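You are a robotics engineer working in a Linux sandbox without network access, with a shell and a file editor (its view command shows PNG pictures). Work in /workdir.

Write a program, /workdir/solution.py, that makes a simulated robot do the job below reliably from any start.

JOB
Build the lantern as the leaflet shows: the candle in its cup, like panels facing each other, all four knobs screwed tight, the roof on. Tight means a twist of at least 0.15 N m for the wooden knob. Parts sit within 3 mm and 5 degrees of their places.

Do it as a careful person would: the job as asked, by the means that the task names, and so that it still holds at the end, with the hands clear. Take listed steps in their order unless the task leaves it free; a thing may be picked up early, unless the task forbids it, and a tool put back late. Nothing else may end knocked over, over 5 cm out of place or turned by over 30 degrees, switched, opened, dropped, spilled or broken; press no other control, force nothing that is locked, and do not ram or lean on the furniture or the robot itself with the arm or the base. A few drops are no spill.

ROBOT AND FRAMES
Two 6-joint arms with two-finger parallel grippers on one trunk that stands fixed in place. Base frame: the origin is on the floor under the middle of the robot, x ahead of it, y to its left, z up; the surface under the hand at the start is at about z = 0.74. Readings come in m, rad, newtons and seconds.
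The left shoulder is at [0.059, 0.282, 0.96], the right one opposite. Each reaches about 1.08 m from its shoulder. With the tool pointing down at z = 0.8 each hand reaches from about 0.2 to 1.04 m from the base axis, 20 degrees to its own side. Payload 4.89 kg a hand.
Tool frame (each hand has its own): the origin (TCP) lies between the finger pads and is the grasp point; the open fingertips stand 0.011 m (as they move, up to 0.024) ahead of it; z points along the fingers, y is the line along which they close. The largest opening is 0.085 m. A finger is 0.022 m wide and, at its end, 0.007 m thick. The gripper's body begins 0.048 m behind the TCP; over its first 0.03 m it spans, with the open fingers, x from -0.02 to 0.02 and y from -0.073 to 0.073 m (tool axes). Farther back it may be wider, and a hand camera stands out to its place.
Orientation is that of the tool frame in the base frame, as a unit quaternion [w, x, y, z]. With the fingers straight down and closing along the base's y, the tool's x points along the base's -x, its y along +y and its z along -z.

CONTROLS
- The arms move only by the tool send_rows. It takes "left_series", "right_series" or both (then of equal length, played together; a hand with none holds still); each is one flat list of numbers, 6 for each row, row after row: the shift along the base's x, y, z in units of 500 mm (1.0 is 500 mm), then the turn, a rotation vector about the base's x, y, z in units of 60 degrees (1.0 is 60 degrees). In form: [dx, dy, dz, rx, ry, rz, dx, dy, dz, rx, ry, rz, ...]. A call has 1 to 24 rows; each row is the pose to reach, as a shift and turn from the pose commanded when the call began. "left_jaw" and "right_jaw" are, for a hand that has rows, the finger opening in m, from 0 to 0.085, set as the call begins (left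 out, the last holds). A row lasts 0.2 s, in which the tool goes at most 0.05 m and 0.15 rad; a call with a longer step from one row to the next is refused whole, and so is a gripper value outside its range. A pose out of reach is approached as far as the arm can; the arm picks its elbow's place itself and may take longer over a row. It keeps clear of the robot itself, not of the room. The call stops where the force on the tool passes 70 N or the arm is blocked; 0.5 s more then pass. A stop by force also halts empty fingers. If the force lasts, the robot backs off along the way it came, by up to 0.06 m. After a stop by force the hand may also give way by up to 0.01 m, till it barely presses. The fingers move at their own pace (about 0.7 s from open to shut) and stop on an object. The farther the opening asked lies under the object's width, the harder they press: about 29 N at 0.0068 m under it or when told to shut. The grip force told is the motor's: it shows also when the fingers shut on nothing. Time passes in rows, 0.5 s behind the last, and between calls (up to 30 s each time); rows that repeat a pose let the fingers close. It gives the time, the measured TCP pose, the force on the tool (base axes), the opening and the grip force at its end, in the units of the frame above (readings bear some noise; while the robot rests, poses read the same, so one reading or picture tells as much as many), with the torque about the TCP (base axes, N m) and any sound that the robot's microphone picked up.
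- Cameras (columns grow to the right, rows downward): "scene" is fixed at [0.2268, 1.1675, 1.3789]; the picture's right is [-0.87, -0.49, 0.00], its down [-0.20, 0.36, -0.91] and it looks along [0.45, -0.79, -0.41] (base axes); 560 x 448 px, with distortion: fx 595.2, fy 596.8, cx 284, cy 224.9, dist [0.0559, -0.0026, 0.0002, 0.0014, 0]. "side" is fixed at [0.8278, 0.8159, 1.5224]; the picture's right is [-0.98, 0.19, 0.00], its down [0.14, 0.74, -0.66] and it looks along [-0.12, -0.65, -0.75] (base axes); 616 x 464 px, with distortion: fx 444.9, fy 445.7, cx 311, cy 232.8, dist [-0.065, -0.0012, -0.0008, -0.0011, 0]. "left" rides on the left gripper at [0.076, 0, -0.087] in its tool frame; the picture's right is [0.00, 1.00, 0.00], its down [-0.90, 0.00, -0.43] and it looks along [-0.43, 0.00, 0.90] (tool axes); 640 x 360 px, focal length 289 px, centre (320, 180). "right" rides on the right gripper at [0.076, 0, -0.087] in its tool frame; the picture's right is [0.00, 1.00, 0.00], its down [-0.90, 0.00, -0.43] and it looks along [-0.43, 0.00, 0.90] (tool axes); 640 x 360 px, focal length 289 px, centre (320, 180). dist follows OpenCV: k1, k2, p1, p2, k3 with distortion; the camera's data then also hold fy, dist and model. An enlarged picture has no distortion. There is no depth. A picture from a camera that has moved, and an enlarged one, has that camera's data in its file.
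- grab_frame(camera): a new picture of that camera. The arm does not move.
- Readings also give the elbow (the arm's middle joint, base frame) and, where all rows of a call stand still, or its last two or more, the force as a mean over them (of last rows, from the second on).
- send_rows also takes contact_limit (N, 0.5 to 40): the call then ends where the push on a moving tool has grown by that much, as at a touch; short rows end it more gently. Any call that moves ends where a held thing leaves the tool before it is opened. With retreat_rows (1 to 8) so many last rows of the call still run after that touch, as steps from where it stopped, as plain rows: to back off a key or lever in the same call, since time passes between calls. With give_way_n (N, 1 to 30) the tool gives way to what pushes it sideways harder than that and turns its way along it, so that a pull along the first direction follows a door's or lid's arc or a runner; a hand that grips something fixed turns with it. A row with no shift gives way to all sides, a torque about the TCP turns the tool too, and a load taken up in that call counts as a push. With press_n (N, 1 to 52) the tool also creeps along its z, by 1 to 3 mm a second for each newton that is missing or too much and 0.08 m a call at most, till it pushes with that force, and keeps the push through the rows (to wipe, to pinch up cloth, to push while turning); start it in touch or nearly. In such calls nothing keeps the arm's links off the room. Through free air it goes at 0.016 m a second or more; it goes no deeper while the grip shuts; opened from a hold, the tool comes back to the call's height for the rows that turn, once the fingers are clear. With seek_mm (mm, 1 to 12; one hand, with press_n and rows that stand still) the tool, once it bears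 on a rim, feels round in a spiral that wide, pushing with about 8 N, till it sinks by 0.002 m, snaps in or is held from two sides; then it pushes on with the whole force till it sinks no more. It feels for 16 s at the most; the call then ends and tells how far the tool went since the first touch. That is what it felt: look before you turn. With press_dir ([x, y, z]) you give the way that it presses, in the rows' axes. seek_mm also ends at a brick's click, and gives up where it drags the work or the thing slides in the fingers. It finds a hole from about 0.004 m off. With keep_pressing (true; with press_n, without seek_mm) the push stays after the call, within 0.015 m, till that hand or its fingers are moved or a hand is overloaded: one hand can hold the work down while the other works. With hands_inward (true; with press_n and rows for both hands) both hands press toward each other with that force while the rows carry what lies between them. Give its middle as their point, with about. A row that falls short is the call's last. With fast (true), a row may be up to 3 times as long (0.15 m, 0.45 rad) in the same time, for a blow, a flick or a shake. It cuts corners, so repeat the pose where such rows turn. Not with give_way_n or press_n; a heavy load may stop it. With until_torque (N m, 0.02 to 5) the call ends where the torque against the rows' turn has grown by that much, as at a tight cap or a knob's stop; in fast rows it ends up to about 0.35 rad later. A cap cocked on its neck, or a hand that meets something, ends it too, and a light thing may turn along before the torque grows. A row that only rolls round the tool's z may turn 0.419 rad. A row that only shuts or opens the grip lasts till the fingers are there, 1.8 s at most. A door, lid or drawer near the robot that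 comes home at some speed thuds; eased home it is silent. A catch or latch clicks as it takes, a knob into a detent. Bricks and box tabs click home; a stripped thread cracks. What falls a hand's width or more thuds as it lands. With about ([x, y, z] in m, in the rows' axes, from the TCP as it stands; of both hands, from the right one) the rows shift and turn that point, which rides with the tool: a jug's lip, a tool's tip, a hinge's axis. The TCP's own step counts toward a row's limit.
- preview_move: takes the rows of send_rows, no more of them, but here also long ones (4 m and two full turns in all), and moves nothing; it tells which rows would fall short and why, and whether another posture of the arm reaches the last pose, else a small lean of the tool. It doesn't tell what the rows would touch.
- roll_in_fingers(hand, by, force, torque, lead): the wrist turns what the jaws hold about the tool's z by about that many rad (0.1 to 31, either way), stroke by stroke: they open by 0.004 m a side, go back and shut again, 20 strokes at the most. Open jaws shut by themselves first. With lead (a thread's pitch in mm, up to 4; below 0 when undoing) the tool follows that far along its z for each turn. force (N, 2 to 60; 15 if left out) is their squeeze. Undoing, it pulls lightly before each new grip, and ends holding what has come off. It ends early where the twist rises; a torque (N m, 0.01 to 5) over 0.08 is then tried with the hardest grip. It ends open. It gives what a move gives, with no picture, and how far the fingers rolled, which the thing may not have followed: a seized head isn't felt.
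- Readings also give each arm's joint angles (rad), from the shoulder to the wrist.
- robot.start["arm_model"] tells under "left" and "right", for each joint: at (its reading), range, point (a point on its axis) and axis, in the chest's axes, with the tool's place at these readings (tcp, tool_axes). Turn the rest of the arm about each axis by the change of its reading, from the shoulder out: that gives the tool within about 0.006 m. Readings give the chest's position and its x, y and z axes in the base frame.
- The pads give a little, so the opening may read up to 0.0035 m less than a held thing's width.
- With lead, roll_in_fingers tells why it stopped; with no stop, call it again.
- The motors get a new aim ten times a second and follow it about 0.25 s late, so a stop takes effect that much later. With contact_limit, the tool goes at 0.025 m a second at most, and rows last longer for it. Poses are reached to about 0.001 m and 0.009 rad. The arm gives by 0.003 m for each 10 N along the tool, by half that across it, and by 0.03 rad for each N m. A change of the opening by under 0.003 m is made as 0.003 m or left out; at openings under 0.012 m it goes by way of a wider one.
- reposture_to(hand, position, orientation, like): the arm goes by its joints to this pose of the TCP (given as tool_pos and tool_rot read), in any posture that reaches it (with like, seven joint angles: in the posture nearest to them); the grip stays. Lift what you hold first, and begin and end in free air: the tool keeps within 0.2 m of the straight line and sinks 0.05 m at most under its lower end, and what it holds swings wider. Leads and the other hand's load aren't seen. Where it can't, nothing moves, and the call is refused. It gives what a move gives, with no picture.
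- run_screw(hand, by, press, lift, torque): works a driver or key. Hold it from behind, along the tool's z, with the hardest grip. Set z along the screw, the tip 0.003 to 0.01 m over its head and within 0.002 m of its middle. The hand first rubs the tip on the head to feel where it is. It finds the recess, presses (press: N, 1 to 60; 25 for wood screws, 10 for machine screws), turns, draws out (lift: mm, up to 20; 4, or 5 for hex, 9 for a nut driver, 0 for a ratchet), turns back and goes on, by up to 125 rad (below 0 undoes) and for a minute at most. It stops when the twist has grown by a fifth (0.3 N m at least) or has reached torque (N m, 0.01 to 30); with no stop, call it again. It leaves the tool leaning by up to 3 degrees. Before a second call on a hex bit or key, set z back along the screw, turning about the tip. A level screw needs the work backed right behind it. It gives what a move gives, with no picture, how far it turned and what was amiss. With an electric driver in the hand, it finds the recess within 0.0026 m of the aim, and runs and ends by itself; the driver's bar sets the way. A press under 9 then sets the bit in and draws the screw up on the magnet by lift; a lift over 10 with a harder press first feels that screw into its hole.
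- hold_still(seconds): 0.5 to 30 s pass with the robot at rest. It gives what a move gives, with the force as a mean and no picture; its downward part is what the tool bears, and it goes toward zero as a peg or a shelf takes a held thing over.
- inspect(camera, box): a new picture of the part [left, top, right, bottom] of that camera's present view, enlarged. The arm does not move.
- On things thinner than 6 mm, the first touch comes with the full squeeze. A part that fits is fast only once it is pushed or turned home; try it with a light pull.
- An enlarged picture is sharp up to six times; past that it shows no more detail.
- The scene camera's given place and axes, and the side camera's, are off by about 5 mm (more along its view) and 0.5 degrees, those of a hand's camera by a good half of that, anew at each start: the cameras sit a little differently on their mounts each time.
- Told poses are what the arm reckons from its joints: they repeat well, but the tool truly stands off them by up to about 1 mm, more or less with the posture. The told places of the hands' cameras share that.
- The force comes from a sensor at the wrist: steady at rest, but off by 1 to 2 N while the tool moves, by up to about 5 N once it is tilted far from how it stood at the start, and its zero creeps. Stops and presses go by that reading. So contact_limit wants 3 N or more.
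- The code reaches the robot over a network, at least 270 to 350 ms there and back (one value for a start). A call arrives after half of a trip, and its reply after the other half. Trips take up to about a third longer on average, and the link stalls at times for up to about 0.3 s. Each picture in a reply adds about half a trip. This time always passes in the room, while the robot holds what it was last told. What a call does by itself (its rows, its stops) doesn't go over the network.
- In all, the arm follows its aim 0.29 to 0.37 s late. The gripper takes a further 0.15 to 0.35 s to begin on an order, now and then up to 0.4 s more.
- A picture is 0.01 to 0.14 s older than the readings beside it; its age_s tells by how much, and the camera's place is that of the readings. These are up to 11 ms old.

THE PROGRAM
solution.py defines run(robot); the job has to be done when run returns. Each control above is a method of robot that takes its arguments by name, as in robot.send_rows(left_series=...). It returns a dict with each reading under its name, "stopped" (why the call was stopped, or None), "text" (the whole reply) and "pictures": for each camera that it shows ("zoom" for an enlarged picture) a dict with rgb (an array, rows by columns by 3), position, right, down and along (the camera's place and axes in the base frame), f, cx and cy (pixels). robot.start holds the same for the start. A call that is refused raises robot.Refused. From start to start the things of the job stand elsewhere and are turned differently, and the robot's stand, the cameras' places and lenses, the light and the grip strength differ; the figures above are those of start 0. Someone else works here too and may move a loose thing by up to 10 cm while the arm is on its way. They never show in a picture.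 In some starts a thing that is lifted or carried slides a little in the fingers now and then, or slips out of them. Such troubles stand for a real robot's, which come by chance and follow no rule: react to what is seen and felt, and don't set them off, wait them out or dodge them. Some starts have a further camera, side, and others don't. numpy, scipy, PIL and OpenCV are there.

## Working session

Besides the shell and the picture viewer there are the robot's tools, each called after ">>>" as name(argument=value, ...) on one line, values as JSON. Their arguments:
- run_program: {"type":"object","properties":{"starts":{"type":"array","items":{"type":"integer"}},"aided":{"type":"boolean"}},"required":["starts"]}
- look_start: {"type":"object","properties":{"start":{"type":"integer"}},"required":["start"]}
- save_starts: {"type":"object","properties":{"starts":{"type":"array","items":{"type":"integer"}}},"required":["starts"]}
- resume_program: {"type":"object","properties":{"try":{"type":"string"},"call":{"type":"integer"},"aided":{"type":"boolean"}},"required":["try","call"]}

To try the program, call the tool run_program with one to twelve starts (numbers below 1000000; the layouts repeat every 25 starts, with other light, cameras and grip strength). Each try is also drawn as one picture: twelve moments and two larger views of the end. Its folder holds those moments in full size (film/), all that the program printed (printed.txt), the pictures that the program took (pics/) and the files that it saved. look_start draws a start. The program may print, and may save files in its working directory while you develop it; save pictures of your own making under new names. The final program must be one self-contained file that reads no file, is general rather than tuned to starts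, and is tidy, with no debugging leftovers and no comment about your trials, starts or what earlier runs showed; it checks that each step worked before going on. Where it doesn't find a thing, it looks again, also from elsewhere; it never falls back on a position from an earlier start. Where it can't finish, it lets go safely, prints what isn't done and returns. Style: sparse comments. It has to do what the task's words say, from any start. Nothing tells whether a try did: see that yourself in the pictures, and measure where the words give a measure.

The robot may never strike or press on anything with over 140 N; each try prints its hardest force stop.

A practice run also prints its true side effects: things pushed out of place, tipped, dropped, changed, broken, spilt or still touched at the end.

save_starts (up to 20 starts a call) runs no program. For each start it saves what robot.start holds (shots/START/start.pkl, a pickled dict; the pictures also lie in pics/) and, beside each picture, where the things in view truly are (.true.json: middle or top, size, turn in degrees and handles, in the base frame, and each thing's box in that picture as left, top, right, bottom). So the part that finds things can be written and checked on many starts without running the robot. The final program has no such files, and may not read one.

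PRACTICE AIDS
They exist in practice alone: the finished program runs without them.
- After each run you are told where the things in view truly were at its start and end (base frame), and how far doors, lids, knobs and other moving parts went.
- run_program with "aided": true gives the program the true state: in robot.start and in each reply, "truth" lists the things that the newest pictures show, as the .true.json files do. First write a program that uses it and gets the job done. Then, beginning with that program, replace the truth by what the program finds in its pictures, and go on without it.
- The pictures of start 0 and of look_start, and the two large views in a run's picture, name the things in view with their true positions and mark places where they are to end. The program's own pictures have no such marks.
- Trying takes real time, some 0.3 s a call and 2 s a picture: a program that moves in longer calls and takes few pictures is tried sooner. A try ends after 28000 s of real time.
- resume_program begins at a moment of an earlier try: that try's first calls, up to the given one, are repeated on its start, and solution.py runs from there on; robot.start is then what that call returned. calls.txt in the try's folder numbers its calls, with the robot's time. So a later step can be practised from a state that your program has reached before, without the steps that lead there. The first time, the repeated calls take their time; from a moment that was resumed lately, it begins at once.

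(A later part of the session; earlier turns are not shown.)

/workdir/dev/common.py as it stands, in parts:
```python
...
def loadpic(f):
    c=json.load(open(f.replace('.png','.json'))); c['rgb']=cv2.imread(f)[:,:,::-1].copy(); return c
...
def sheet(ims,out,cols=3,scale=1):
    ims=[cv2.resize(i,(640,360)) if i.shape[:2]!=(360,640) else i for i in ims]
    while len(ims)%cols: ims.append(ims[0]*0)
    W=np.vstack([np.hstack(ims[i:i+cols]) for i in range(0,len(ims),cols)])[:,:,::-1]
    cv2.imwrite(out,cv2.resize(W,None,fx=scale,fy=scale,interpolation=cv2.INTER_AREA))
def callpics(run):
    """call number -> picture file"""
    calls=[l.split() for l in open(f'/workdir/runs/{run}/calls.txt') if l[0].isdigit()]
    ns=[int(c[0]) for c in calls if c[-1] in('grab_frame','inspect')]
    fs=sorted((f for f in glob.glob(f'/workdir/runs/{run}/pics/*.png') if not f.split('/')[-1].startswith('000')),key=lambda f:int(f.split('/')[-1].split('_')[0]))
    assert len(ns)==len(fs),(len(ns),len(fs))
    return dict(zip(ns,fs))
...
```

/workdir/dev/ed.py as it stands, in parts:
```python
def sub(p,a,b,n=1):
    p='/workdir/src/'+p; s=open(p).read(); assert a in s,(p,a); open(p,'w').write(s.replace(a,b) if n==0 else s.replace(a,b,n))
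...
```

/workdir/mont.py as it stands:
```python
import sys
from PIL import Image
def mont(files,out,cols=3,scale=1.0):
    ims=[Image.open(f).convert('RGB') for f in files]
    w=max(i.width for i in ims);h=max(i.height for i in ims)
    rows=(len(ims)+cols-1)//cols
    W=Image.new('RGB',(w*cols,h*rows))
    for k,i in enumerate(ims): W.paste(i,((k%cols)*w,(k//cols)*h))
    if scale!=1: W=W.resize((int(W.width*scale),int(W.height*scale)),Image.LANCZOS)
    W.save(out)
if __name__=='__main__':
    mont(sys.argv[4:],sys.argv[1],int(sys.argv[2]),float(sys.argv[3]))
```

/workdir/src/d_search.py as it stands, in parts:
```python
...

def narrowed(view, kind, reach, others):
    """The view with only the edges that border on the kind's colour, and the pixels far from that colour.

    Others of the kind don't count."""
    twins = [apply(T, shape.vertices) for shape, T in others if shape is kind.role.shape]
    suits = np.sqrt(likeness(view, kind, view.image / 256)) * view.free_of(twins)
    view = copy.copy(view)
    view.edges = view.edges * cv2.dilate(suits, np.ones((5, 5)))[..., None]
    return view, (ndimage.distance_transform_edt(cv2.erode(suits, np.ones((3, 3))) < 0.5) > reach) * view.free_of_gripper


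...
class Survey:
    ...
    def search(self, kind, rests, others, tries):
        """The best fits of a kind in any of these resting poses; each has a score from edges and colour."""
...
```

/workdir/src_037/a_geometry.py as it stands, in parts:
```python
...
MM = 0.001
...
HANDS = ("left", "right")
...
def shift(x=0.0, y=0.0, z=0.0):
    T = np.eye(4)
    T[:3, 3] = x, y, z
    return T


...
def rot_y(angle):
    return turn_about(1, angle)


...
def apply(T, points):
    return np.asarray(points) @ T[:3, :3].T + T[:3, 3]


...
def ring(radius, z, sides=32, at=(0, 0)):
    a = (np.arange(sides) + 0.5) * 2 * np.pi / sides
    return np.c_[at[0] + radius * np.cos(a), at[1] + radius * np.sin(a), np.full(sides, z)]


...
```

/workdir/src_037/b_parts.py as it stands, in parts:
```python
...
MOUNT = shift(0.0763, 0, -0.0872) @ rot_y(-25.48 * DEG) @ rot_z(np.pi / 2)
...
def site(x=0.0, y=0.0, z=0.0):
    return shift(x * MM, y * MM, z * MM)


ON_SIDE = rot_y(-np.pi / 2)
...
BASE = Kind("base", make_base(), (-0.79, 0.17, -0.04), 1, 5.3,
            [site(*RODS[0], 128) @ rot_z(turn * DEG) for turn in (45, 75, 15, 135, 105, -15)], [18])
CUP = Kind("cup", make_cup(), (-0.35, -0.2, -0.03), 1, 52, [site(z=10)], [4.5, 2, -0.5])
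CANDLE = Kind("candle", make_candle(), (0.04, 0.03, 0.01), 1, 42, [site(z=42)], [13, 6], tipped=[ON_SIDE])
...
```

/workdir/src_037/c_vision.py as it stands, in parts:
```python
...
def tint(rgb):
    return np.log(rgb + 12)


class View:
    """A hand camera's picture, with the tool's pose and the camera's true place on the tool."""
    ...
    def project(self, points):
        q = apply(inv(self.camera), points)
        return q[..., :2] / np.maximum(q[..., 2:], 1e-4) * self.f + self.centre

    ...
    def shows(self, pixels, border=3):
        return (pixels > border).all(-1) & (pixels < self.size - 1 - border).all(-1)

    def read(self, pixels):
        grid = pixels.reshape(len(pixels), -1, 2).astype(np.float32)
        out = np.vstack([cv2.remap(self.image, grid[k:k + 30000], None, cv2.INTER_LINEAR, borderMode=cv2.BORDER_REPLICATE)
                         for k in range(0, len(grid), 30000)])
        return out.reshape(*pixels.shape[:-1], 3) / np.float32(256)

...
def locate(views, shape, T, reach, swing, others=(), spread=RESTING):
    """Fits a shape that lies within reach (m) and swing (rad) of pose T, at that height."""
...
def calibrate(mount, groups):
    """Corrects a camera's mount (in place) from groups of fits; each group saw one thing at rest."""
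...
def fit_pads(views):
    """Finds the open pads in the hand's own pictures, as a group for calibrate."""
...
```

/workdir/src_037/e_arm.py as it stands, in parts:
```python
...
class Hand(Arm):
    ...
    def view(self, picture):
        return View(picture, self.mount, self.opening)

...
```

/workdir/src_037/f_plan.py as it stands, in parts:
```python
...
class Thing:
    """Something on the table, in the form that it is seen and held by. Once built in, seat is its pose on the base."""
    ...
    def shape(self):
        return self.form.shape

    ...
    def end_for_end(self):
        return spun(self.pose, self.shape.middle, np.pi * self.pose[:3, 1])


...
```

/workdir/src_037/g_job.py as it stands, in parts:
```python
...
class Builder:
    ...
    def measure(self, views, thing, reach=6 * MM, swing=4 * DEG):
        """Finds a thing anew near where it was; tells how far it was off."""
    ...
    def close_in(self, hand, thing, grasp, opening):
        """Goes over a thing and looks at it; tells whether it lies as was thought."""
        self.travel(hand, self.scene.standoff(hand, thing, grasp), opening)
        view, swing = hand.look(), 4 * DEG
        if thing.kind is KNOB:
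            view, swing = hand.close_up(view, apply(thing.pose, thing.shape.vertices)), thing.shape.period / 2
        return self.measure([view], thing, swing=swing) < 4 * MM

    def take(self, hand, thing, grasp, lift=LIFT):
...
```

```bash
cd /workdir && grep -n -i "SETBACK\|found knob\|INJ" runs/037_start94/log.txt | cut -c1-170 | tail -40; ls runs/037_start94 | grep -i state; ls runs/037_start94/film
```

```text
1115:#819   found knob (628.6 710.2 739.7|12.3 t0.0) standing 0.12
1117:#819   found knob (628.6 710.2 739.7|12.3 t0.0) on_lantern 0.12
1118:#819   found knob (801.8 599.8 752.5|-117.7 t90.0) toppled 0.14
1119:#819   found knob (628.6 710.2 739.7|12.3 t0.0) toppled 0.12
1120:#819   found knob (682.3 679.4 752.5|-55.8 t90.0) toppled 0.1
1121:#819   found knob (801.8 599.8 752.5|-117.7 t90.0) perched 0.14
1122:#819   found knob (628.6 710.2 739.7|12.3 t0.0) perched 0.12
1123:#819   found knob (682.3 679.4 752.5|-55.8 t90.0) perched 0.1
1146:#857   found knob (700.8 605.7 739.9|13.3 t0.0) standing 0.13
1147:#857   found knob (636.8 698.7 740.1|29.8 t0.0) standing 0.12
1148:#857   found knob (655.4 712.3 739.9|35.9 t0.0) standing 0.11
1149:#857   found knob (591.5 652.7 740.2|-2.2 t0.0) standing 0.11
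1150:#857   found knob (592.9 699.9 740.1|44.3 t0.0) standing 0.11
1152:#857   found knob (700.8 605.7 739.9|13.3 t0.0) on_lantern 0.13
1153:#857   found knob (636.8 698.7 740.1|29.8 t0.0) on_lantern 0.12
1154:#857   found knob (655.4 712.3 739.9|35.9 t0.0) on_lantern 0.11
1155:#857   found knob (591.5 652.7 740.2|-2.2 t0.0) on_lantern 0.11
1156:#857   found knob (592.9 699.9 740.1|44.3 t0.0) on_lantern 0.11
1157:#857   found knob (579.0 678.1 752.5|131.0 t90.0) toppled 0.18
1158:#857   found knob (651.2 719.9 752.4|121.0 t90.0) toppled 0.13
1159:#857   found knob (700.8 605.7 739.9|13.3 t0.0) toppled 0.13
1160:#857   found knob (692.9 614.9 752.6|-145.7 t90.0) toppled 0.12
1161:#857   found knob (651.0 713.7 752.3|137.8 t90.0) toppled 0.12
1162:#857   found knob (649.3 704.5 752.8|-8.8 t90.0) toppled 0.12
1163:#857   found knob (636.8 698.7 740.1|29.8 t0.0) toppled 0.12
1164:#857   found knob (655.4 712.3 739.9|35.9 t0.0) toppled 0.11
1165:#857   found knob (585.1 711.4 752.4|92.2 t90.0) toppled 0.11
1166:#857   found knob (591.5 652.7 740.2|-2.2 t0.0) toppled 0.11
1167:#857   found knob (592.9 699.9 740.1|44.3 t0.0) toppled 0.11
1168:#857   found knob (579.0 678.1 752.5|131.0 t90.0) perched 0.18
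1169:#857   found knob (651.2 719.9 752.4|121.0 t90.0) perched 0.13
1170:#857   found knob (700.8 605.7 739.9|13.3 t0.0) perched 0.13
1171:#857   found knob (692.9 614.9 752.6|-145.7 t90.0) perched 0.12
1172:#857   found knob (651.0 713.7 752.3|137.8 t90.0) perched 0.12
1173:#857   found knob (649.3 704.5 752.8|-8.8 t90.0) perched 0.12
1174:#857   found knob (636.8 698.7 740.1|29.8 t0.0) perched 0.12
1175:#857   found knob (655.4 712.3 739.9|35.9 t0.0) perched 0.11
1176:#857   found knob (585.1 711.4 752.4|92.2 t90.0) perched 0.11
1177:#857   found knob (591.5 652.7 740.2|-2.2 t0.0) perched 0.11
1178:#857   found knob (592.9 699.9 740.1|44.3 t0.0) perched 0.11
state0053.pkl
state0101.pkl
state0120.pkl
state0140.pkl
state0160.pkl
state0206.pkl
state0226.pkl
state0246.pkl
state0270.pkl
state0290.pkl
state0311.pkl
state0334.pkl
state0354.pkl
state0375.pkl
state0421.pkl
state0445.pkl
state0470.pkl
state0584.pkl
state0703.pkl
state0718.pkl
state0743.pkl
00_0s.png
01_50s.png
02_130s.png
03_187s.png
04_328s.png
05_520s.png
06_806s.png
07_1058s.png
08_1382s.png
09_1657s.png
10_2057s.png
11_2528s.png
```

```bash
cd /workdir && python3 mont.py /tmp/m.png 2 1.0 runs/037_start95/d0057_measure.jpg runs/037_start95/d0104_measure.jpg runs/037_start95/d0121_check.jpg runs/037_start95/d0133_near.jpg; grep -n -i "SETBACK\|INJ\|perched 0.[3-9]" runs/037_start94/log.txt | cut -c1-170; sed -n 136,145p runs/037_start95/log.txt | cut -c1-170
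```

```text
99:#61 INJECT cup (845.2 -306.9 910.0|1.3 t9.7)
102:#63 SETBACK the cup slipped out of the fingers
151:#101   found arched panel (846.1 214.8 744.0|89.8 t0.1) perched 0.33
245:#167 INJECT post (694.9 311.7 914.4|-0.3 t0.3)
248:#169 SETBACK the post slipped out of the fingers
539:#383 SETBACK the knob slipped out of the fingers
584:#421   found knob (621.6 4.1 792.0|102.3 t48.2) perched 0.49
659:#470 SETBACK no way is clear to move the knob
854:#587 SETBACK the knob is not where it was
1053:#743 SETBACK no knob is found
#102   found crossed panel (888.5 265.8 744.8|89.8 t0.0) standing 0.53
#102   found top frame (921.6 99.5 739.3|29.9 t0.1) standing 0.59
#102   found roof (858.0 -127.3 741.0|18.9 t0.0) standing 0.49
#102   found cup (931.3 -74.4 740.6|-0.0 t0.0) standing 0.47
#102   found post (687.6 318.4 739.9|21.1 t0.1) standing 0.61
#102   found post (871.0 466.0 738.9|5.7 t0.1) standing 0.6
#102   found post (732.6 452.2 739.5|16.9 t0.1) standing 0.59
#102   found post (821.0 425.3 739.4|56.7 t0.2) standing 0.59
#102   found candle (1042.7 -353.7 741.9|0.0 t0.0) standing 0.61
#102   found knob (729.2 -141.4 742.0|-4.7 t0.0) standing 0.54
```

View /tmp/m.png

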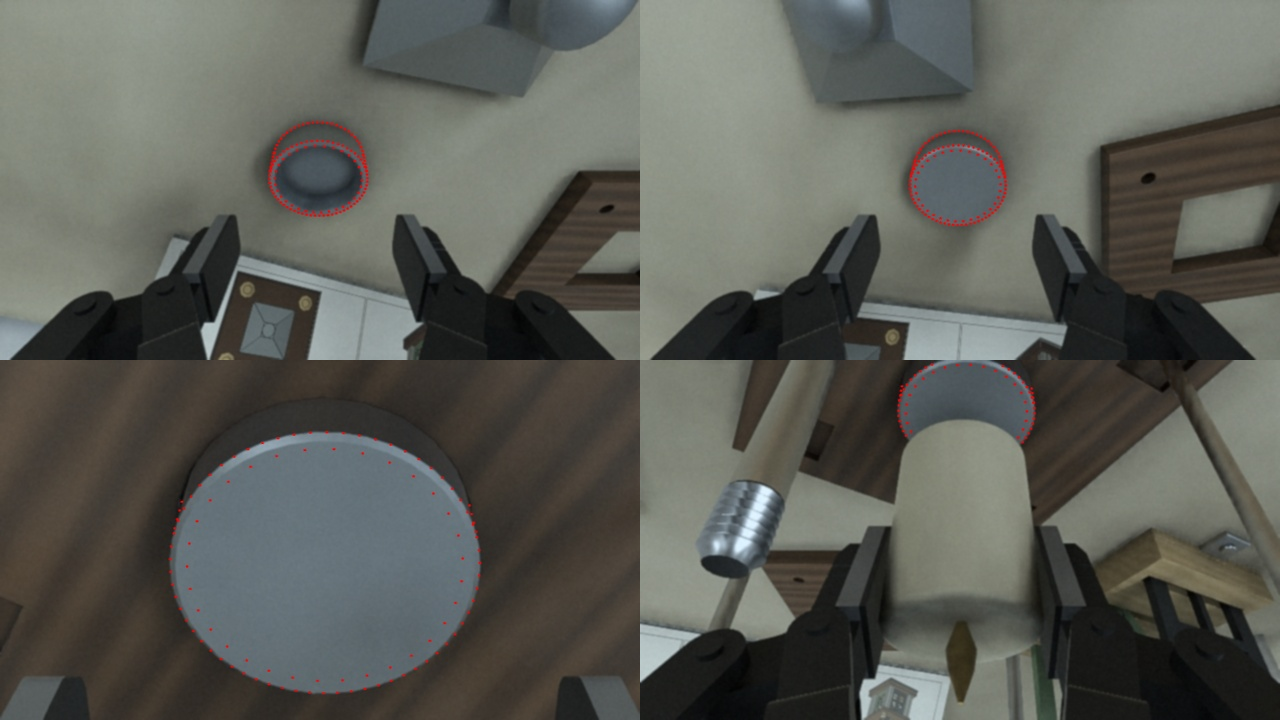

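```bash
cd /workdir && sed -n 525,545p runs/037_start94/log.txt | cut -c1-190; echo ...; sed -n 580,662p runs/037_start94/log.txt | grep -v " rows " | cut -c1-190 | head -50; ls runs/037_start94/*.png runs/037_start94/d04*
```

```text
#375 ===== knob cpu 235 rss 350
#375 plan knob right (647.1 -401.9 768.2|-166.3 t0.0) -> (704.2 -31.4 912.5|-165.9 t0.3) 0.01
#376 R (646.6 -401.4 816.6|-165.9 t0.3) w41.6 F[-0.3, -0.7, 0.1] T[0.11, -0.01, 0.01] rows 19 {'right_jaw': 0.041} (647.1 -401.9 816.7|-166.3 t0.0)
#378   flipped 0.83 0.83
#378   flipped 0.83 0.22
#378   flipped 0.83 0.2
#378   flipped 0.83 0.55
#378   measure knob (647.1 -402.2 741.8|13.0 t0.0) <0.05 -0.30 1.15|0.00 -0.01 -0.69> q 0.83 n 144
#379 R (647.0 -401.4 769.8|-166.9 t0.3) w41.6 F[-0.9, -0.1, 0.6] T[0.02, -0.1, 0.02] rows 5 {'contact_limit': 6} (647.1 -402.2 769.3|-167.0 t0.0)
#380 R (647.0 -401.4 769.9|-167.3 t0.3) w25.1 F[-0.7, 0.4, 0.9] T[-0.05, -0.09, 0.02] rows 1 {'right_jaw': 0.0} (647.0 -401.4 769.8|-166.9 t0.3)
#380   width 0.0251
#381 R (646.9 -401.5 794.7|-167.3 t0.3) w25.1 F[-1.1, -0.7, -1.1] T[0.1, -0.13, 0.01] rows 4 {} (647.0 -401.4 794.9|-167.3 t0.3)
#382 R (648.1 -316.4 945.8|-166.7 t0.5) w25.1 F[-0.9, 0.0, -0.6] T[0.01, -0.11, 0.0] rows 22 {} (648.0 -315.9 946.0|-166.7 t0.3)
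#383 TEXT ['heard: thud', 'stopped in row 15 (right hand): the held thing left the tool; the commanded pose is now the measured one']
#383 SETBACK the knob slipped out of the fingers
#384 R (449.7 -420.0 1099.8|-179.8 t0.5) w0.0 F[-0.7, 0.5, -0.2] T[-0.08, -0.07, 0.0] rows 15 {} (450.0 -420.0 1100.0|180.0 t0.0)
#385 L (620.1 399.8 1049.6|179.8 t0.3) w85.1 F[0.4, -1.1, 0.0] T[0.2, 0.06, -0.02] rows 7 {'left_jaw': 0.085} (620.0 400.0 1050.0|180.0 t0.0)
#387 L (800.6 500.3 1050.6|110.2 t0.2) w85.1 F[1.0, -1.4, 0.3] T[0.24, 0.14, -0.03] rows 13 {'left_jaw': 0.085} (800.0 500.0 1050.0|110.0 t0.0)
#389 L (800.1 299.7 1051.0|110.2 t0.2) w85.1 F[0.9, -0.4, 0.0] T[0.1, 0.12, -0.02] rows 8 {'left_jaw': 0.085} (800.0 300.0 1050.0|110.0 t0.0)
#391 L (770.2 100.2 1050.3|110.2 t0.2) w85.1 F[0.7, -0.8, -0.2] T[0.15, 0.11, -0.01] rows 8 {'left_jaw': 0.085} (770.0 100.0 1050.0|110.0 t0.0)
#393 L (780.5 120.3 1049.8|-179.9 t35.4) w85.1 F[0.0, -1.0, 0.3] T[0.12, 0.01, 0.06] rows 14 {'left_jaw': 0.085} (780.0 120.0 1050.0|180.0 t35.0)
...
#421   found knob (618.9 699.2 739.8|41.0 t0.0) toppled 0.11
#421   found knob (591.8 699.8 740.1|40.6 t0.0) toppled 0.11
#421   found knob (649.8 706.8 752.4|-80.0 t90.0) toppled 0.11
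#421   found knob (650.3 708.8 752.5|132.0 t90.0) toppled 0.1
#421   found knob (621.6 4.1 792.0|102.3 t48.2) perched 0.49
#421 ===== knob cpu 256 rss 350
#421 plan knob right (719.2 -501.6 768.1|178.3 t0.0) -> (704.0 -30.2 912.0|-165.9 t0.0) 0.01
#424   flipped 0.9 0.9
#424   flipped 0.9 0.22
#424   flipped 0.9 0.24
#424   flipped 0.9 0.55
#424   measure knob (718.9 -501.8 742.0|-2.5 t0.0) <-0.38 -0.21 1.39|-0.00 -0.02 -0.79> q 0.90 n 144
#426   width 0.0248
#433   grip knob <-0.09 -0.03 0.18|-0.13 -0.00 0.10> q 0.86 0.87 n 113
#433   lantern (685.8 44.2 741.0|59.0 t0.2) <0.53 0.15 0.54|0.14 -0.09 -0.11> q 0.66 n 397
#433   near <0.53 0.52 0.01|-0.00 -0.00 -0.00> q 0.91 n 48
#436 TEXT ["stopped in row 6 (right hand): the force on the tool changed by as much as was asked; the commanded pose now lies on the row's line, as far along as the tool got"]
#436   lowered <-0.95 -0.03 0.88|0.18 0.23 0.18>
#437 TEXT ['fingers rolled: 10.001', 'strokes: 5']
#437 R (703.7 -30.0 917.4|161.7 t0.5) w38.3 F[-1.0, -0.5, -0.1] T[0.07, -0.11, 0.02] roll [-0.001  -0.0001  0.0325]
#439 TEXT ['fingers rolled: 17.628', 'strokes: 7']
#439 R (703.9 -29.9 913.1|52.1 t0.5) w38.3 F[-1.8, 0.1, 0.1] T[0.01, -0.25, 0.0] roll [-0.0008  0.      0.0282]
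#441 TEXT ['fingers rolled: 8.674', 'strokes: 5', 'stopped: the twist at the wrist rose to the torque asked for']
#441 R (703.8 -30.0 915.7|139.8 t0.6) w38.0 F[-1.3, -0.4, 0.1] T[0.07, -0.16, 0.01] STOP[the twist at the wrist rose to the torque asked for] roll [-0.0009 -0.0001  0.0308]
#445   lantern (686.0 43.6 740.8|58.9 t0.2) <0.18 -0.60 -0.21|-0.02 -0.02 -0.10> q 0.62 n 560
#445   check knob <-0.60 0.24 1.38|-0.07 0.10 -10.05> q 0.86 0.86 n 154
#445 ===== knob cpu 258 rss 352
#445 plan knob right (737.7 -349.3 768.2|-177.1 t0.0) -> (760.0 61.6 912.5|-166.1 t0.2) 0.01
#448   flipped 0.88 0.88
#448   flipped 0.88 0.25
#448   flipped 0.88 0.23
#448   flipped 0.88 0.56
#448   measure knob (737.1 -349.4 741.8|1.7 t0.0) <-0.58 -0.13 1.15|0.00 -0.00 -1.20> q 0.88 n 144
#450   width 0.0248
#457   grip knob <0.03 -0.07 -0.09|0.19 -0.02 -0.04> q 0.88 0.89 n 114
#457   lantern (685.3 43.1 740.7|58.8 t0.0) <-0.72 -0.49 -0.06|-0.15 0.06 -0.04> q 0.62 n 376
#457   near <0.13 0.71 0.02|-0.00 -0.00 -0.00> q 0.93 n 48
#461 TEXT ["stopped in row 8 (right hand): the force on the tool changed by as much as was asked; the commanded pose now lies on the row's line, as far along as the tool got"]
#461   lowered <-0.09 0.17 0.64|-0.02 -0.24 0.11>
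#462 TEXT ['fingers rolled: 10.001', 'strokes: 5']
#462 R (759.8 62.4 918.0|160.7 t0.8) w38.3 F[-0.8, -0.7, -0.2] T[0.1, -0.09, 0.02] roll [0.0002 0.0002 0.0332]
#464 TEXT ['fingers rolled: 17.628', 'strokes: 7']
#464 R (759.9 63.0 913.0|50.8 t0.6) w38.3 F[-1.0, -0.3, 1.1] T[0.06, -0.12, 0.01] roll [0.0003 0.0008 0.0282]
#466 TEXT ['fingers rolled: 8.657', 'strokes: 5', 'stopped: the twist at the wrist rose to the torque asked for']
#466 R (760.5 62.2 916.1|140.4 t0.5) w38.0 F[-0.3, 0.0, 0.8] T[0.01, -0.01, 0.01] STOP[the twist at the wrist rose to the torque asked for] roll [0.0009 0.     0.0313]
#470   lantern (685.8 43.4 740.7|58.7 t0.1) <0.50 0.31 -0.04|-0.07 -0.02 -0.08> q 0.60 n 507
#470   check knob <-0.60 0.31 1.20|0.12 0.08 -10.07> q 0.88 0.87 n 154
#470 ===== knob cpu 260 rss 352
#470 SETBACK no way is clear to move the knob
runs/037_start94/d0421_check.jpg
runs/037_start94/d0421_lantern.jpg
runs/037_start94/d0424_measure.jpg
runs/037_start94/d0433_grip.jpg
runs/037_start94/d0433_lantern.jpg
runs/037_start94/d0433_near.jpg
runs/037_start94/d0445_check.jpg
runs/037_start94/d0445_lantern.jpg
runs/037_start94/d0448_measure.jpg
runs/037_start94/d0457_grip.jpg
runs/037_start94/d0457_lantern.jpg
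runs/037_start94/d0457_near.jpg
runs/037_start94/d0470_check.jpg
runs/037_start94/d0470_lantern.jpg
runs/037_start94/film.png
```

```bash
cd /workdir && cat dev/slips.py | head -40; timeout 200 python3 dev/slips.py | tail -60 | cut -c1-170
```

```text
import glob,re,collections
rows=[]; carries=0; nruns=0
for d in sorted(glob.glob('/workdir/runs/0[123]*_start*')):
    run=d.split('/')[-1]
    if run[:3] not in ('016','017','024','027','029','030','031','034','037'): continue
    try: L=open(d+'/log.txt').read().splitlines()
    except: continue
    nruns+=1; w=None; c=0
    for i,l in enumerate(L):
        if '  width' in l: w=i; carries+=1; c+=1
        if 'SETBACK' in l and 'slipped out' in l:
            if any('INJECT' in x for x in L[w:i]): continue
            n=int(l.split()[0][1:]); n0=int(L[w].split()[0][1:])
            take=[x for x in L[:w] if re.match(r'#\d+ [LR] \(',x)][-1]
            t=re.search(r'\((\S+) (\S+) (\S+)\|',take).groups()
            last=[x for x in L[w:i] if re.match(r'#\d+ [LR] \(',x)]
            p=re.search(r'\((\S+) (\S+) (\S+)\|',last[-1]).groups() if last else t
            txt=[x for x in L[w:i] if 'TEXT' in x]
            row=re.search(r'row (\d+)',txt[-1])[1] if txt and 'row' in txt[-1] else '?'
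            print(run,l.split('the ')[1].split(' slipped')[0].ljust(14),'pick',c,'calls after grip',n-n0,'row',row,'last z above pick %.0f'%(float(p[2])-float(t[2])),'thud' if any('thud' in x for x in txt) else '')
print(nruns,carries)
017_start31 post           pick 6 calls after grip 3 row 8 last z above pick 173 thud
017_start31 arched panel   pick 10 calls after grip 1 row 4 last z above pick 0 
024_start32 knob           pick 20 calls after grip 2 row 8 last z above pick 25 
024_start37 top frame      pick 16 calls after grip 2 row 5 last z above pick 25 
024_start47 arched panel   pick 10 calls after grip 1 row ? last z above pick 0 
024_start49 base           pick 4 calls after grip 3 row 7 last z above pick 12 
024_start49 post           pick 10 calls after grip 3 row 5 last z above pick 170 thud
024_start50 top frame      pick 14 calls after grip 1 row 4 last z above pick 0 
024_start51 knob           pick 19 calls after grip 2 row 22 last z above pick 25 thud
027_start53 crossed panel  pick 12 calls after grip 2 row 10 last z above pick 25 
027_start53 crossed panel  pick 13 calls after grip 2 row 10 last z above pick 26 
027_start54 post           pick 6 calls after grip 4 row 10 last z above pick 182 thud
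027_start59 knob           pick 17 calls after grip 2 row 12 last z above pick 24 thud
027_start59 roof           pick 20 calls after grip 2 row 22 last z above pick 25 thud
027_start63 post           pick 7 calls after grip 3 row 8 last z above pick 171 thud
029_start68 crossed panel  pick 14 calls after grip 5 row 10 last z above pick 167 
029_start71 roof           pick 19 calls after grip 2 row 5 last z above pick 25 
029_start73 post           pick 6 calls after grip 2 row 4 last z above pick 25 
030_start85 post           pick 6 calls after grip 2 row 20 last z above pick 24 
030_start85 post           pick 8 calls after grip 2 row 10 last z above pick 25 thud
031_start94 post           pick 9 calls after grip 3 row 22 last z above pick 173 thud
034_start87 cup            pick 6 calls after grip 2 row 1 last z above pick 25 
034_start87 cup            pick 7 calls after grip 1 row 4 last z above pick 0 
034_start87 knob           pick 25 calls after grip 2 row 19 last z above pick 25 thud
037_start91 post           pick 13 calls after grip 18 row 9 last z above pick 172 thud
037_start91 crossed panel  pick 18 calls after grip 4 row 4 last z above pick 166 thud
037_start93 knob           pick 1 calls after grip 2 row 20 last z above pick 24 thud
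037_start93 crossed panel  pick 14 calls after grip 2 row 10 last z above pick 25 
037_start93 crossed panel  pick 15 calls after grip 2 row 6 last z above pick 25 
037_start93 knob           pick 25 calls after grip 2 row 22 last z above pick 25 thud
037_start94 knob           pick 15 calls after grip 3 row 15 last z above pick 176 thud
77 1319
```

```bash
cd /workdir && sed -n 659,860p runs/037_start94/log.txt | grep -v " rows \|found\|flipped\|TEXT" | cut -c1-190 | head -50; ls runs/037_start94/d05* runs/037_start94/pics | tail -150 | tr '\n' ' ' | cut -c1-2500
```

```text
#470 SETBACK no way is clear to move the knob
#508   lantern (685.2 44.3 740.9|59.1 t0.1) <-0.57 0.92 0.22|0.19 0.13 0.34> q 0.45 n 3844
#508   check knob <2.49 0.60 0.40|-0.04 0.01 -0.89> q 0.16 0.15 n 587
#508   check knob <1.58 0.73 6.64|0.09 -0.07 -7.01> q 0.21 0.21 n 621
#546   lantern (684.9 45.1 740.3|59.4 t0.2) <-0.36 0.80 -0.63|-0.01 0.12 0.29> q 0.49 n 4011
#546   check knob <-2.58 -2.37 0.13|0.03 0.01 11.63> q 0.18 0.17 n 763
#546   check knob <-0.80 3.15 1.85|-0.07 -0.03 -8.63> q 0.21 0.17 n 309
#584   lantern (685.4 43.9 740.4|59.1 t0.1) <0.58 -1.26 0.11|-0.15 -0.16 -0.31> q 0.47 n 3006
#584   check knob <-1.64 2.28 6.70|-0.01 -0.03 0.49> q 0.14 0.14 n 592
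#584   check knob <-1.06 1.87 6.45|0.04 0.08 -10.74> q 0.21 0.21 n 467
#584 ===== knob cpu 462 rss 352
#584 plan knob right (985.5 -259.2 767.7|-149.0 t7.5) -> (838.0 -255.0 767.4|180.0 t7.5) 0.46
#587   measure knob (991.9 -252.1 740.0|25.8 t0.0) <4.76 6.08 -0.29|0.00 0.00 -5.23> q 0.07 n 153
#587 SETBACK the knob is not where it was
741_left.json 741_left.png 743_left.json 743_left.png 745_left.json 745_left.png 748_right.json 748_right.png 750_right.json 750_right.png 752_right.json 752_right.png 754_right.json 754_right.png 756_right.json 756_right.png 758_right.json 758_right.png 760_right.json 760_right.png 762_right.json 762_right.png 764_right.json 764_right.png 766_right.json 766_right.png 767_zoom.json 767_zoom.png 773_right.json 773_right.png 782_right.json 782_right.png 783_zoom.json 783_zoom.png 791_right.json 791_right.png 792_zoom.json 792_zoom.png 805_right.json 805_right.png 806_zoom.json 806_zoom.png 809_left.json 809_left.png 811_left.json 811_left.png 813_left.json 813_left.png 815_left.json 815_left.png 817_left.json 817_left.png 819_left.json 819_left.png 821_left.json 821_left.png 823_left.json 823_left.png 825_left.json 825_left.png 828_right.json 828_right.png 830_right.json 830_right.png 832_right.json 832_right.png 834_right.json 834_right.png 837_right.json 837_right.png 839_right.json 839_right.png 841_right.json 841_right.png 843_right.json 843_right.png 845_right.json 845_right.png 848_left.json 848_left.png 850_left.json 850_left.png 852_left.json 852_left.png 854_left.json 854_left.png 856_left.json 856_left.png 858_left.json 858_left.png 860_left.json 860_left.png 862_left.json 862_left.png 864_left.json 864_left.png 867_right.json 867_right.png 869_right.json 869_right.png 871_right.json 871_right.png 873_right.json 873_right.png 875_right.json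 875_right.png 877_right.json 877_right.png 879_right.json 879_right.png 881_right.json 881_right.png 883_right.json 883_right.png 886_left.json 886_left.png 888_left.json 888_left.png 891_left.json 891_left.png 893_left.json 893_left.png 895_left.json 895_left.png 897_left.json 897_left.png 899_left.json 899_left.png 901_left.json 901_left.png 903_left.json 903_left.png 906_right.json 906_right.png 908_right.json 908_right.png 910_right.json 910_right.png 912_right.json 912_right.png 914_right.json 914_right.png 916_right.json 916_right.png 918_right.json 918_right.png 920_right.json 920_right.png 922_right.json 922_right.png 
```

```bash
cd /workdir && cat > /tmp/v.py <<'EOF'
exec(open('/workdir/dev/common.py').read())
P=callpics('037_start94'); ims=[]
for n in sorted(P):
    if 385<=n<=421 and 'zoom' not in P[n]:
        v=View(loadpic(P[n]),MOUNT,0.085); p=v.project(np.array([0.626,-0.002,0.78]))
        if v.shows(p,20):
            im=loadpic(P[n])['rgb']; x,y=p.astype(int); im=np.pad(im,((90,90),(160,160),(0,0)))[y+45:y+135,x+80:x+240]
            ims.append(cv2.resize(im,(640,360),interpolation=cv2.INTER_CUBIC))
print(len(ims)); sheet(ims[:9],'/tmp/m.png',3,0.8)
EOF
python3 /tmp/v.py
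```

```text
7
```

View /tmp/m.png

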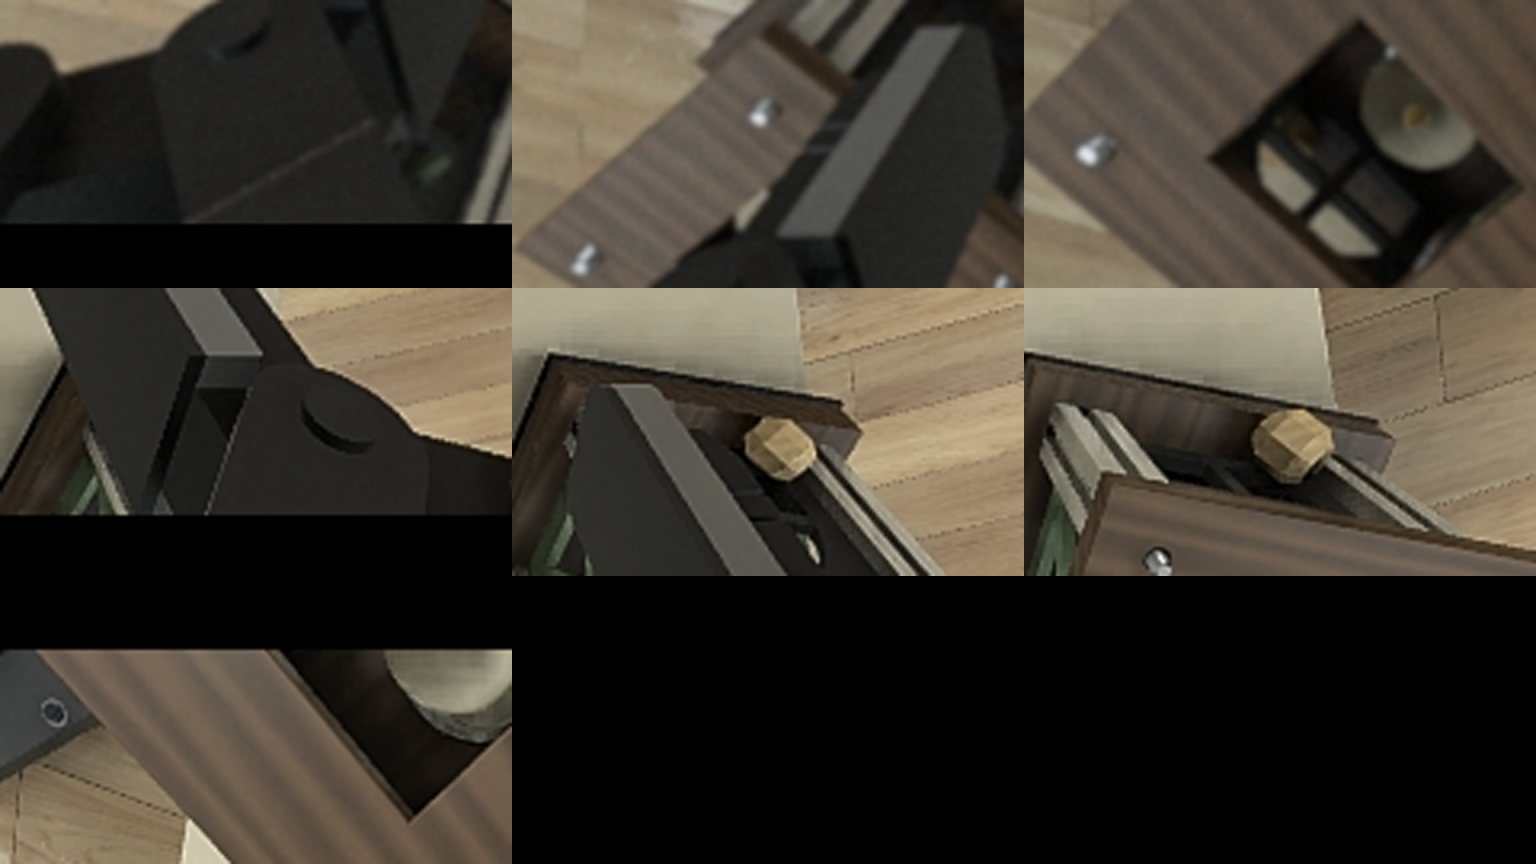

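```bash
cd /workdir && cat > dev/cupflip.py <<'EOF'
exec(open('/workdir/dev/common.py').read())
import re
def mounts(run):
    P=callpics(run); M={h:MOUNT.copy() for h in HANDS}; ns=sorted(P)
    log=open(f'/workdir/runs/{run}/log.txt').read(); last=int(re.search(r'#(\d+)   found',log).group(1))
    for h in HANDS:
        z=[n for n in ns if n<=last and 'zoom' in P[n] and h in P[max(k for k in ns if k<n and 'zoom' not in P[k])]][:2]
        calibrate(M[h],[fit_pads([View(loadpic(P[n]),M[h],0.085) for n in z])])
    return P,M,log
for run in sys.argv[1:]:
    P,M,log=mounts(run)
    for m in re.finditer(r'#(\d+)   measure cup \((\S+) (\S+) (\S+)\|',log):
        n=max(k for k in P if k<=int(m[1])); T=shift(*(float(m[k])*MM for k in (2,3,4)))
        v=View(loadpic(P[n]),M[P[n].split('_')[-1][:-4]],0.068)
        t=Thing(CUP,T)
        a=locate([v],CUP.shape,T,6*MM,0); b=locate([v],CUP.shape,t.end_for_end(),6*MM,0)
        print(run,n,'%.2f %.2f ratio %.2f'%(a.quality,b.quality,b.quality/a.quality),flush=True)
EOF
(head -35 /tmp/rl | xargs timeout 560 python3 dev/cupflip.py > /tmp/e1.txt 2>&1 &  tail -n +36 /tmp/rl | xargs timeout 560 python3 dev/cupflip.py > /tmp/e2.txt 2>&1; wait); cat /tmp/e1.txt /tmp/e2.txt | sort -k6 -n | awk 'NR<4 || NR>72'; cat /tmp/e1.txt /tmp/e2.txt | wc -l
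```

```text
031_start93 107 0.51 0.45 ratio 0.89
029_start67 104 0.47 0.43 ratio 0.90
029_start72 68 0.56 0.51 ratio 0.90
037_start90 44 0.80 0.80 ratio 1.00
037_start93 138 0.08 0.08 ratio 1.00
037_start94 56 0.80 0.80 ratio 1.00
016_start11 66 0.72 0.73 ratio 1.01
016_start9 57 0.77 0.78 ratio 1.01
024_start30 46 0.72 0.73 ratio 1.01
024_start51 118 0.71 0.72 ratio 1.01
024_start51 44 0.12 0.12 ratio 1.01
027_start58 68 0.80 0.81 ratio 1.01
027_start59 57 0.68 0.69 ratio 1.01
029_start69 56 0.78 0.78 ratio 1.01
030_start76 44 0.77 0.78 ratio 1.01
030_start82 46 0.54 0.54 ratio 1.01
031_start87 138 0.68 0.69 ratio 1.01
031_start90 89 0.79 0.79 ratio 1.01
016_start21 65 0.71 0.73 ratio 1.02
027_start63 44 0.75 0.76 ratio 1.02
027_start65 44 0.76 0.77 ratio 1.02
031_start94 56 0.80 0.82 ratio 1.02
016_start15 90 0.06 0.07 ratio 1.03
029_start74 89 0.76 0.78 ratio 1.03
030_start82 92 0.55 0.56 ratio 1.03
037_start90 89 0.74 0.77 ratio 1.03
024_start32 46 0.73 0.75 ratio 1.04
016_start15 44 0.69 0.72 ratio 1.05
030_start81 115 0.65 0.70 ratio 1.08
024_start32 92 0.63 0.69 ratio 1.09
031_start89 67 0.08 0.09 ratio 1.15
037_start95 104 0.48 0.62 ratio 1.29
101
```

```bash
cd /workdir && cat > dev/cupflip2.py <<'EOF'
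exec(open('/workdir/dev/cupflip.py').read().split('for run in sys')[0])
for run in sys.argv[1:]:
    P,M,log=mounts(run)
    for m in re.finditer(r'#(\d+)   lantern \((\S+) (\S+) (\S+)\|.*\n#\d+   check cup',log):
        n=max(k for k in P if k<=int(m[1])); T=shift(*(float(m[k])*MM for k in (2,3,4)))@site(z=22)
        if 'zoom' not in P[n]: continue
        h=P[max(k for k in P if k<n and 'zoom' not in P[k])].split('_')[-1][:-4]
        v=View(loadpic(P[n]),M[h],0.061)
        t=Thing(CUP,T); oth=[(BASE.shape,T@site(z=-22))][:0]
        a=locate([v],CUP.shape,T,4*MM,0,oth); b=locate([v],CUP.shape,t.end_for_end(),4*MM,0,oth)
        print(run,n,'%.2f %.2f ratio %.2f'%(a.quality,b.quality,b.quality/a.quality),flush=True)
EOF
(head -35 /tmp/rl | xargs timeout 560 python3 dev/cupflip2.py > /tmp/e1.txt 2>&1 &  tail -n +36 /tmp/rl | xargs timeout 560 python3 dev/cupflip2.py > /tmp/e2.txt 2>&1; wait); cat /tmp/e1.txt /tmp/e2.txt | sort -k6 -n | awk 'NR<4 || NR>55'; cat /tmp/e1.txt /tmp/e2.txt | wc -l
```

```text
016_start14 95 0.77 0.73 ratio 0.95
027_start58 84 0.72 0.68 ratio 0.95
027_start53 72 0.76 0.73 ratio 0.96
031_start88 59 0.74 0.76 ratio 1.04
031_start91 120 0.68 0.71 ratio 1.04
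037_start91 127 0.67 0.70 ratio 1.04
016_start15 148 0.69 0.73 ratio 1.05
029_start71 79 0.73 0.76 ratio 1.05
029_start75 92 0.74 0.77 ratio 1.05
030_start81 131 0.78 0.82 ratio 1.05
027_start52 104 0.70 0.76 ratio 1.08
029_start67 120 0.68 0.76 ratio 1.11
030_start82 106 0.70 0.77 ratio 1.11
037_start95 121 0.47 0.60 ratio 1.28
66
```

```bash
cd /workdir && cat > dev/cupflip3.py <<'EOF'
exec(open('/workdir/dev/cupflip.py').read().split('for run in sys')[0])
for run in sys.argv[1:]:
    P,M,log=mounts(run)
    for m in re.finditer(r'#(\d+)   measure cup \((\S+) (\S+) (\S+)\|.* q (\S+)',log):
        if float(m[5])<0.3: continue
        n=max(k for k in P if k<=int(m[1])); T=shift(*(float(m[k])*MM for k in (2,3,4)))
        v=View(loadpic(P[n]),M[P[n].split('_')[-1][:-4]],0.068)
        pts=np.vstack([ring(r,18) for r in (5,10,15,18,21)])*MM
        g=tint(v.read(v.project(apply(T,pts)))).mean(1)
        print(run,n,'%.3f'%np.std(g),flush=True)
EOF
(head -35 /tmp/rl | xargs timeout 560 python3 dev/cupflip3.py > /tmp/e1.txt 2>&1 &  tail -n +36 /tmp/rl | xargs timeout 560 python3 dev/cupflip3.py > /tmp/e2.txt 2>&1; wait); cat /tmp/e1.txt /tmp/e2.txt | sort -k3 -n | awk 'NR<9 || NR>80'; cat /tmp/e1.txt /tmp/e2.txt | wc -l; cat dev/mockfall.py | head -70
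```

```text
037_start95 104 0.014
030_start85 44 0.145
037_start86 76 0.146
031_start86 76 0.147
029_start74 89 0.150
030_start77 86 0.150
030_start80 113 0.150
030_start76 90 0.152
016_start18 100 0.179
024_start49 125 0.179
031_start90 44 0.180
027_start65 44 0.182
037_start89 67 0.182
029_start72 68 0.183
029_start75 77 0.183
037_start90 89 0.183
016_start15 134 0.185
030_start81 115 0.185
037_start91 111 0.186
016_start14 69 0.187
031_start90 89 0.189
024_start47 68 0.193
037_start93 180 0.197
030_start85 93 0.212
96
"""mockfall.py layouts... : at each kind's turn, try random fallen poses of it and see whether it gets built in"""
exec(open('/workdir/dev/mock.py').read().split("if __name__")[0])
Builder.measure=lambda s,v,t,*a,**k:(_D.update(w=t.form.width),0)[1]
verbose='-v' in sys.argv
log=[]
def dbg(*a):
    if a[0]=='plan':
        log.append(a)
        if verbose: print('    ',*map(_fmt,a))
N=int(os.environ.get('N',2)); ONLY=os.environ.get('ONLY')
for s in [int(a) for a in sys.argv[1:] if a!='-v']:
    b=layout(s); KNOB.count=len(b.scene.all(KNOB)); dice=np.random.default_rng(s)
    b.position_base()
    for kind in STEPS:
        for r,(form,rest) in enumerate((f,x) for f in fallen_forms(kind) for x,_ in f.tipped):
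            if ONLY and not kind.name.startswith(ONLY): continue
            for k in range(N):
                saved=[(t,t.pose,t.seat,t.form,t.moves,t.spread) for t in b.scene.things]; hs=[(h.pose,h.opening) for h in b.hands]
                t=b.scene.loose(kind)[0]; a=t.pose[:3,3]; c=b.scene.base.pose[:3,3]
                for _ in range(1000):
                    p=a+(c-a)*dice.random()+dice.normal(size=3)*0.06; T=shift(p[0],p[1],TABLE)@rot_z(dice.random()*6.28)@rest
                    if all(gap(form.shape,T,*o)>0 for o in b.scene.bodies(t)) and b.scene.room_at(p,[])>0.02: break
                t.pose,t.form=T,form; room=min(gap(form.shape,T,*o) for o in b.scene.bodies(t))
                n=len(b.scene.built(kind)); t0=time.time(); log.clear(); res='ok'
                keep=b.scene.loose
                b.scene.loose=lambda *k,t=t:[t] if len(k)==1 else keep(*k)
                try:
                    while len(b.scene.built(kind))==n: b.build_in(kind)
                except (Trouble,AssertionError) as e: res='FAIL '+str(e)
                del b.scene.loose
                print(s,kind.name,r,_fmt(T),'dir %.0f'%(np.arctan2(T[1,2],T[0,2])/DEG),'room %.0f'%(room*1000),'reach %.2f'%min(norm(T[:2,3]-h.shoulder[:2]) for h in b.hands),res,'moves',len(log),'cpu %.0f'%(time.time()-t0),flush=True)
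                for t,*v in saved: t.pose,t.seat,t.form,t.moves,t.spread=v
                for h,(p,o) in zip(b.hands,hs): h.pose,h.opening,h.held=p,o,None
        while len(b.scene.built(kind))<kind.count: b.build_in(kind)
```

```bash
cd /workdir && python3 - <<'EOF'
exec(open('dev/ed.py').read())
sub('b_parts.py','''[site(z=10)], [4.5, 2, -0.5])''','''[site(z=10)], [4.5, 2, -0.5],
           tipped=[ON_SIDE, rot_y(np.pi)])''')
sub('d_search.py','''def narrowed(''','''def other_way_up(view, T):
    """Whether a cup at T shows its flat bottom where its shaded hollow should be, or the reverse."""
    top = apply(T, CUP.shape.middle) + np.vstack([ring(radius, 9) for radius in range(5, 22, 4)]) * MM
    hollow = tint(view.read(view.project(top))).mean(1).std() > 0.07
    return abs(T[2, 2]) > 0.9 and hollow != (T[2, 2] > 0)


def narrowed(''')
sub('g_job.py','''        return self.measure([view], thing, swing=swing) < 4 * MM
''','''        as_thought = self.measure([view], thing, swing=swing) < 4 * MM
        if thing.kind is CUP and other_way_up(view, thing.pose):
            thing.pose, as_thought = thing.end_for_end(), False
        return as_thought
''')
EOF
cat dev/mock.py | head -70; ONLY=cup N=3 timeout 500 python3 dev/mockfall.py 3 7 -v 2>&1 | cut -c1-200 | grep -i cup | head -70
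```

```text
"""kinematic mock: plans the whole job on the saved layouts"""
exec(open('/workdir/dev/common.py').read()); exec(open('/workdir/dev/debug.py').read()); _D['draw']=False
NAMES={'lantern base':BASE,'top frame':FRAME,'lantern roof':ROOF,'candle cup':CUP,'corner post':POST,'flameless candle':CANDLE,'wooden knob':KNOB,'arched panel':ARCHED,'crossed panel':CROSSED}
class Robot:
    Refused=KeyError
    def __init__(s,st): s.start=st
def follow(self,poses,jaw=None,**o):
    for T in poses:
        d=offset(self.pose,T); assert norm(d[:3])<0.05 and norm(d[3:])<0.15,d
        assert self.joints(T)[2]>2*DEG,('reach',_fmt(T))
        self.pose=T; _D['rows']=_D.get('rows',0)+1
    if jaw is not None: self.opening=max(jaw,_D['w'] if jaw==0 else 0)
    return True
Hand.follow=follow; Hand.look=Hand.close_up=lambda s,*a:None
Builder.measure=lambda s,v,t,*a,**k:(_D.update(w=t.kind.width),0)[1]
Builder.measure_grip=Builder.measure_lantern=lambda *a,**k:None
Builder.aim=lambda s,h,seat:s.scene.base.pose@seat
Builder.check_seat=lambda s,h,t,seat:(setattr(t,'seat',seat),s.scene.put(s.scene.base,s.scene.base.pose))
Builder.survey=lambda s:None
def screw(s,h,target):
    t,h.held=h.held,None; t.tight=True; h.move(line(h.pose,raised(h.pose,0.03)))
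Builder.screw=screw
def layout(s):
    th={}
    for f in sorted(glob.glob(f'/workdir/shots/{s}/pics/*.true.json')):
        for t in json.load(open(f))['things']: th[(t['name'],tuple(t['centre']))]=t
    b=Builder(Robot(pickle.load(open(f'/workdir/shots/{s}/start.pkl','rb'))))
    for t in th.values(): b.scene.things.append(Thing(NAMES[t['name']],at(*t['centre'][:2],t['yaw'],t['foot_top_z'][0])))
    P=np.array([t.pose[:3,3] for t in b.scene.all(ARCHED,CROSSED)]); x,y=P[:,0].min()+0.063,P[0,1]
    b.scene.things+=[Thing(RACK,at(x,y,0)),Thing(LEAFLET,at(x+0.31,y-0.2,0))]
    b.scene.corners=np.array([x-0.228,y-0.815]),np.array([x+0.47,y+0.385])
    return b
if __name__=='__main__':
    verbose='-v' in sys.argv
    for s in [int(a) for a in sys.argv[1:] if a!='-v']:
        b=layout(s); KNOB.count=len(b.scene.all(KNOB)); log=[]; _D['rows']=0
        def dbg(*a):
            if a[0] in ('plan','base'):
                log.append(a)
                if verbose: print(*map(_fmt,a),round(time.time()-t0))
        t0=time.time(); res='ok'
        try: b.build()
        except (Trouble,AssertionError) as e:
            res='FAIL '+str(e)
            if verbose: traceback.print_exc()
        pl=[a for a in log if a[0]=='plan']; bs=[a for a in log if a[0]=='base']; B=b.scene.base.pose
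        print(s,res,'cpu',round(time.time()-t0),'rows',_D['rows'],'base',_fmt(B),'str %.1f'%b.scene.stretch(b.hands,np.array([[*B[:2,3],heading(B)]]))[0],'pulls',sum(not b[-1] for b in bs),'blk',[b[-1][0] for b in bs if b[-1]],'staged',[a[1] for a in pl if a[5][2,3]<0.865 and a[1] not in('cup','candle','post') or a[5][2,3]<0.775],'maxcost',max([a[-1] for a in pl]+[0]),flush=True)
     plan cup left (1035.7 58.4 782.5|140.9 t37.5) -> (895.7 496.1 762.8|-75.0 t52.5) 4.0
    if thing.kind is CUP and other_way_up(view, thing.pose):
```

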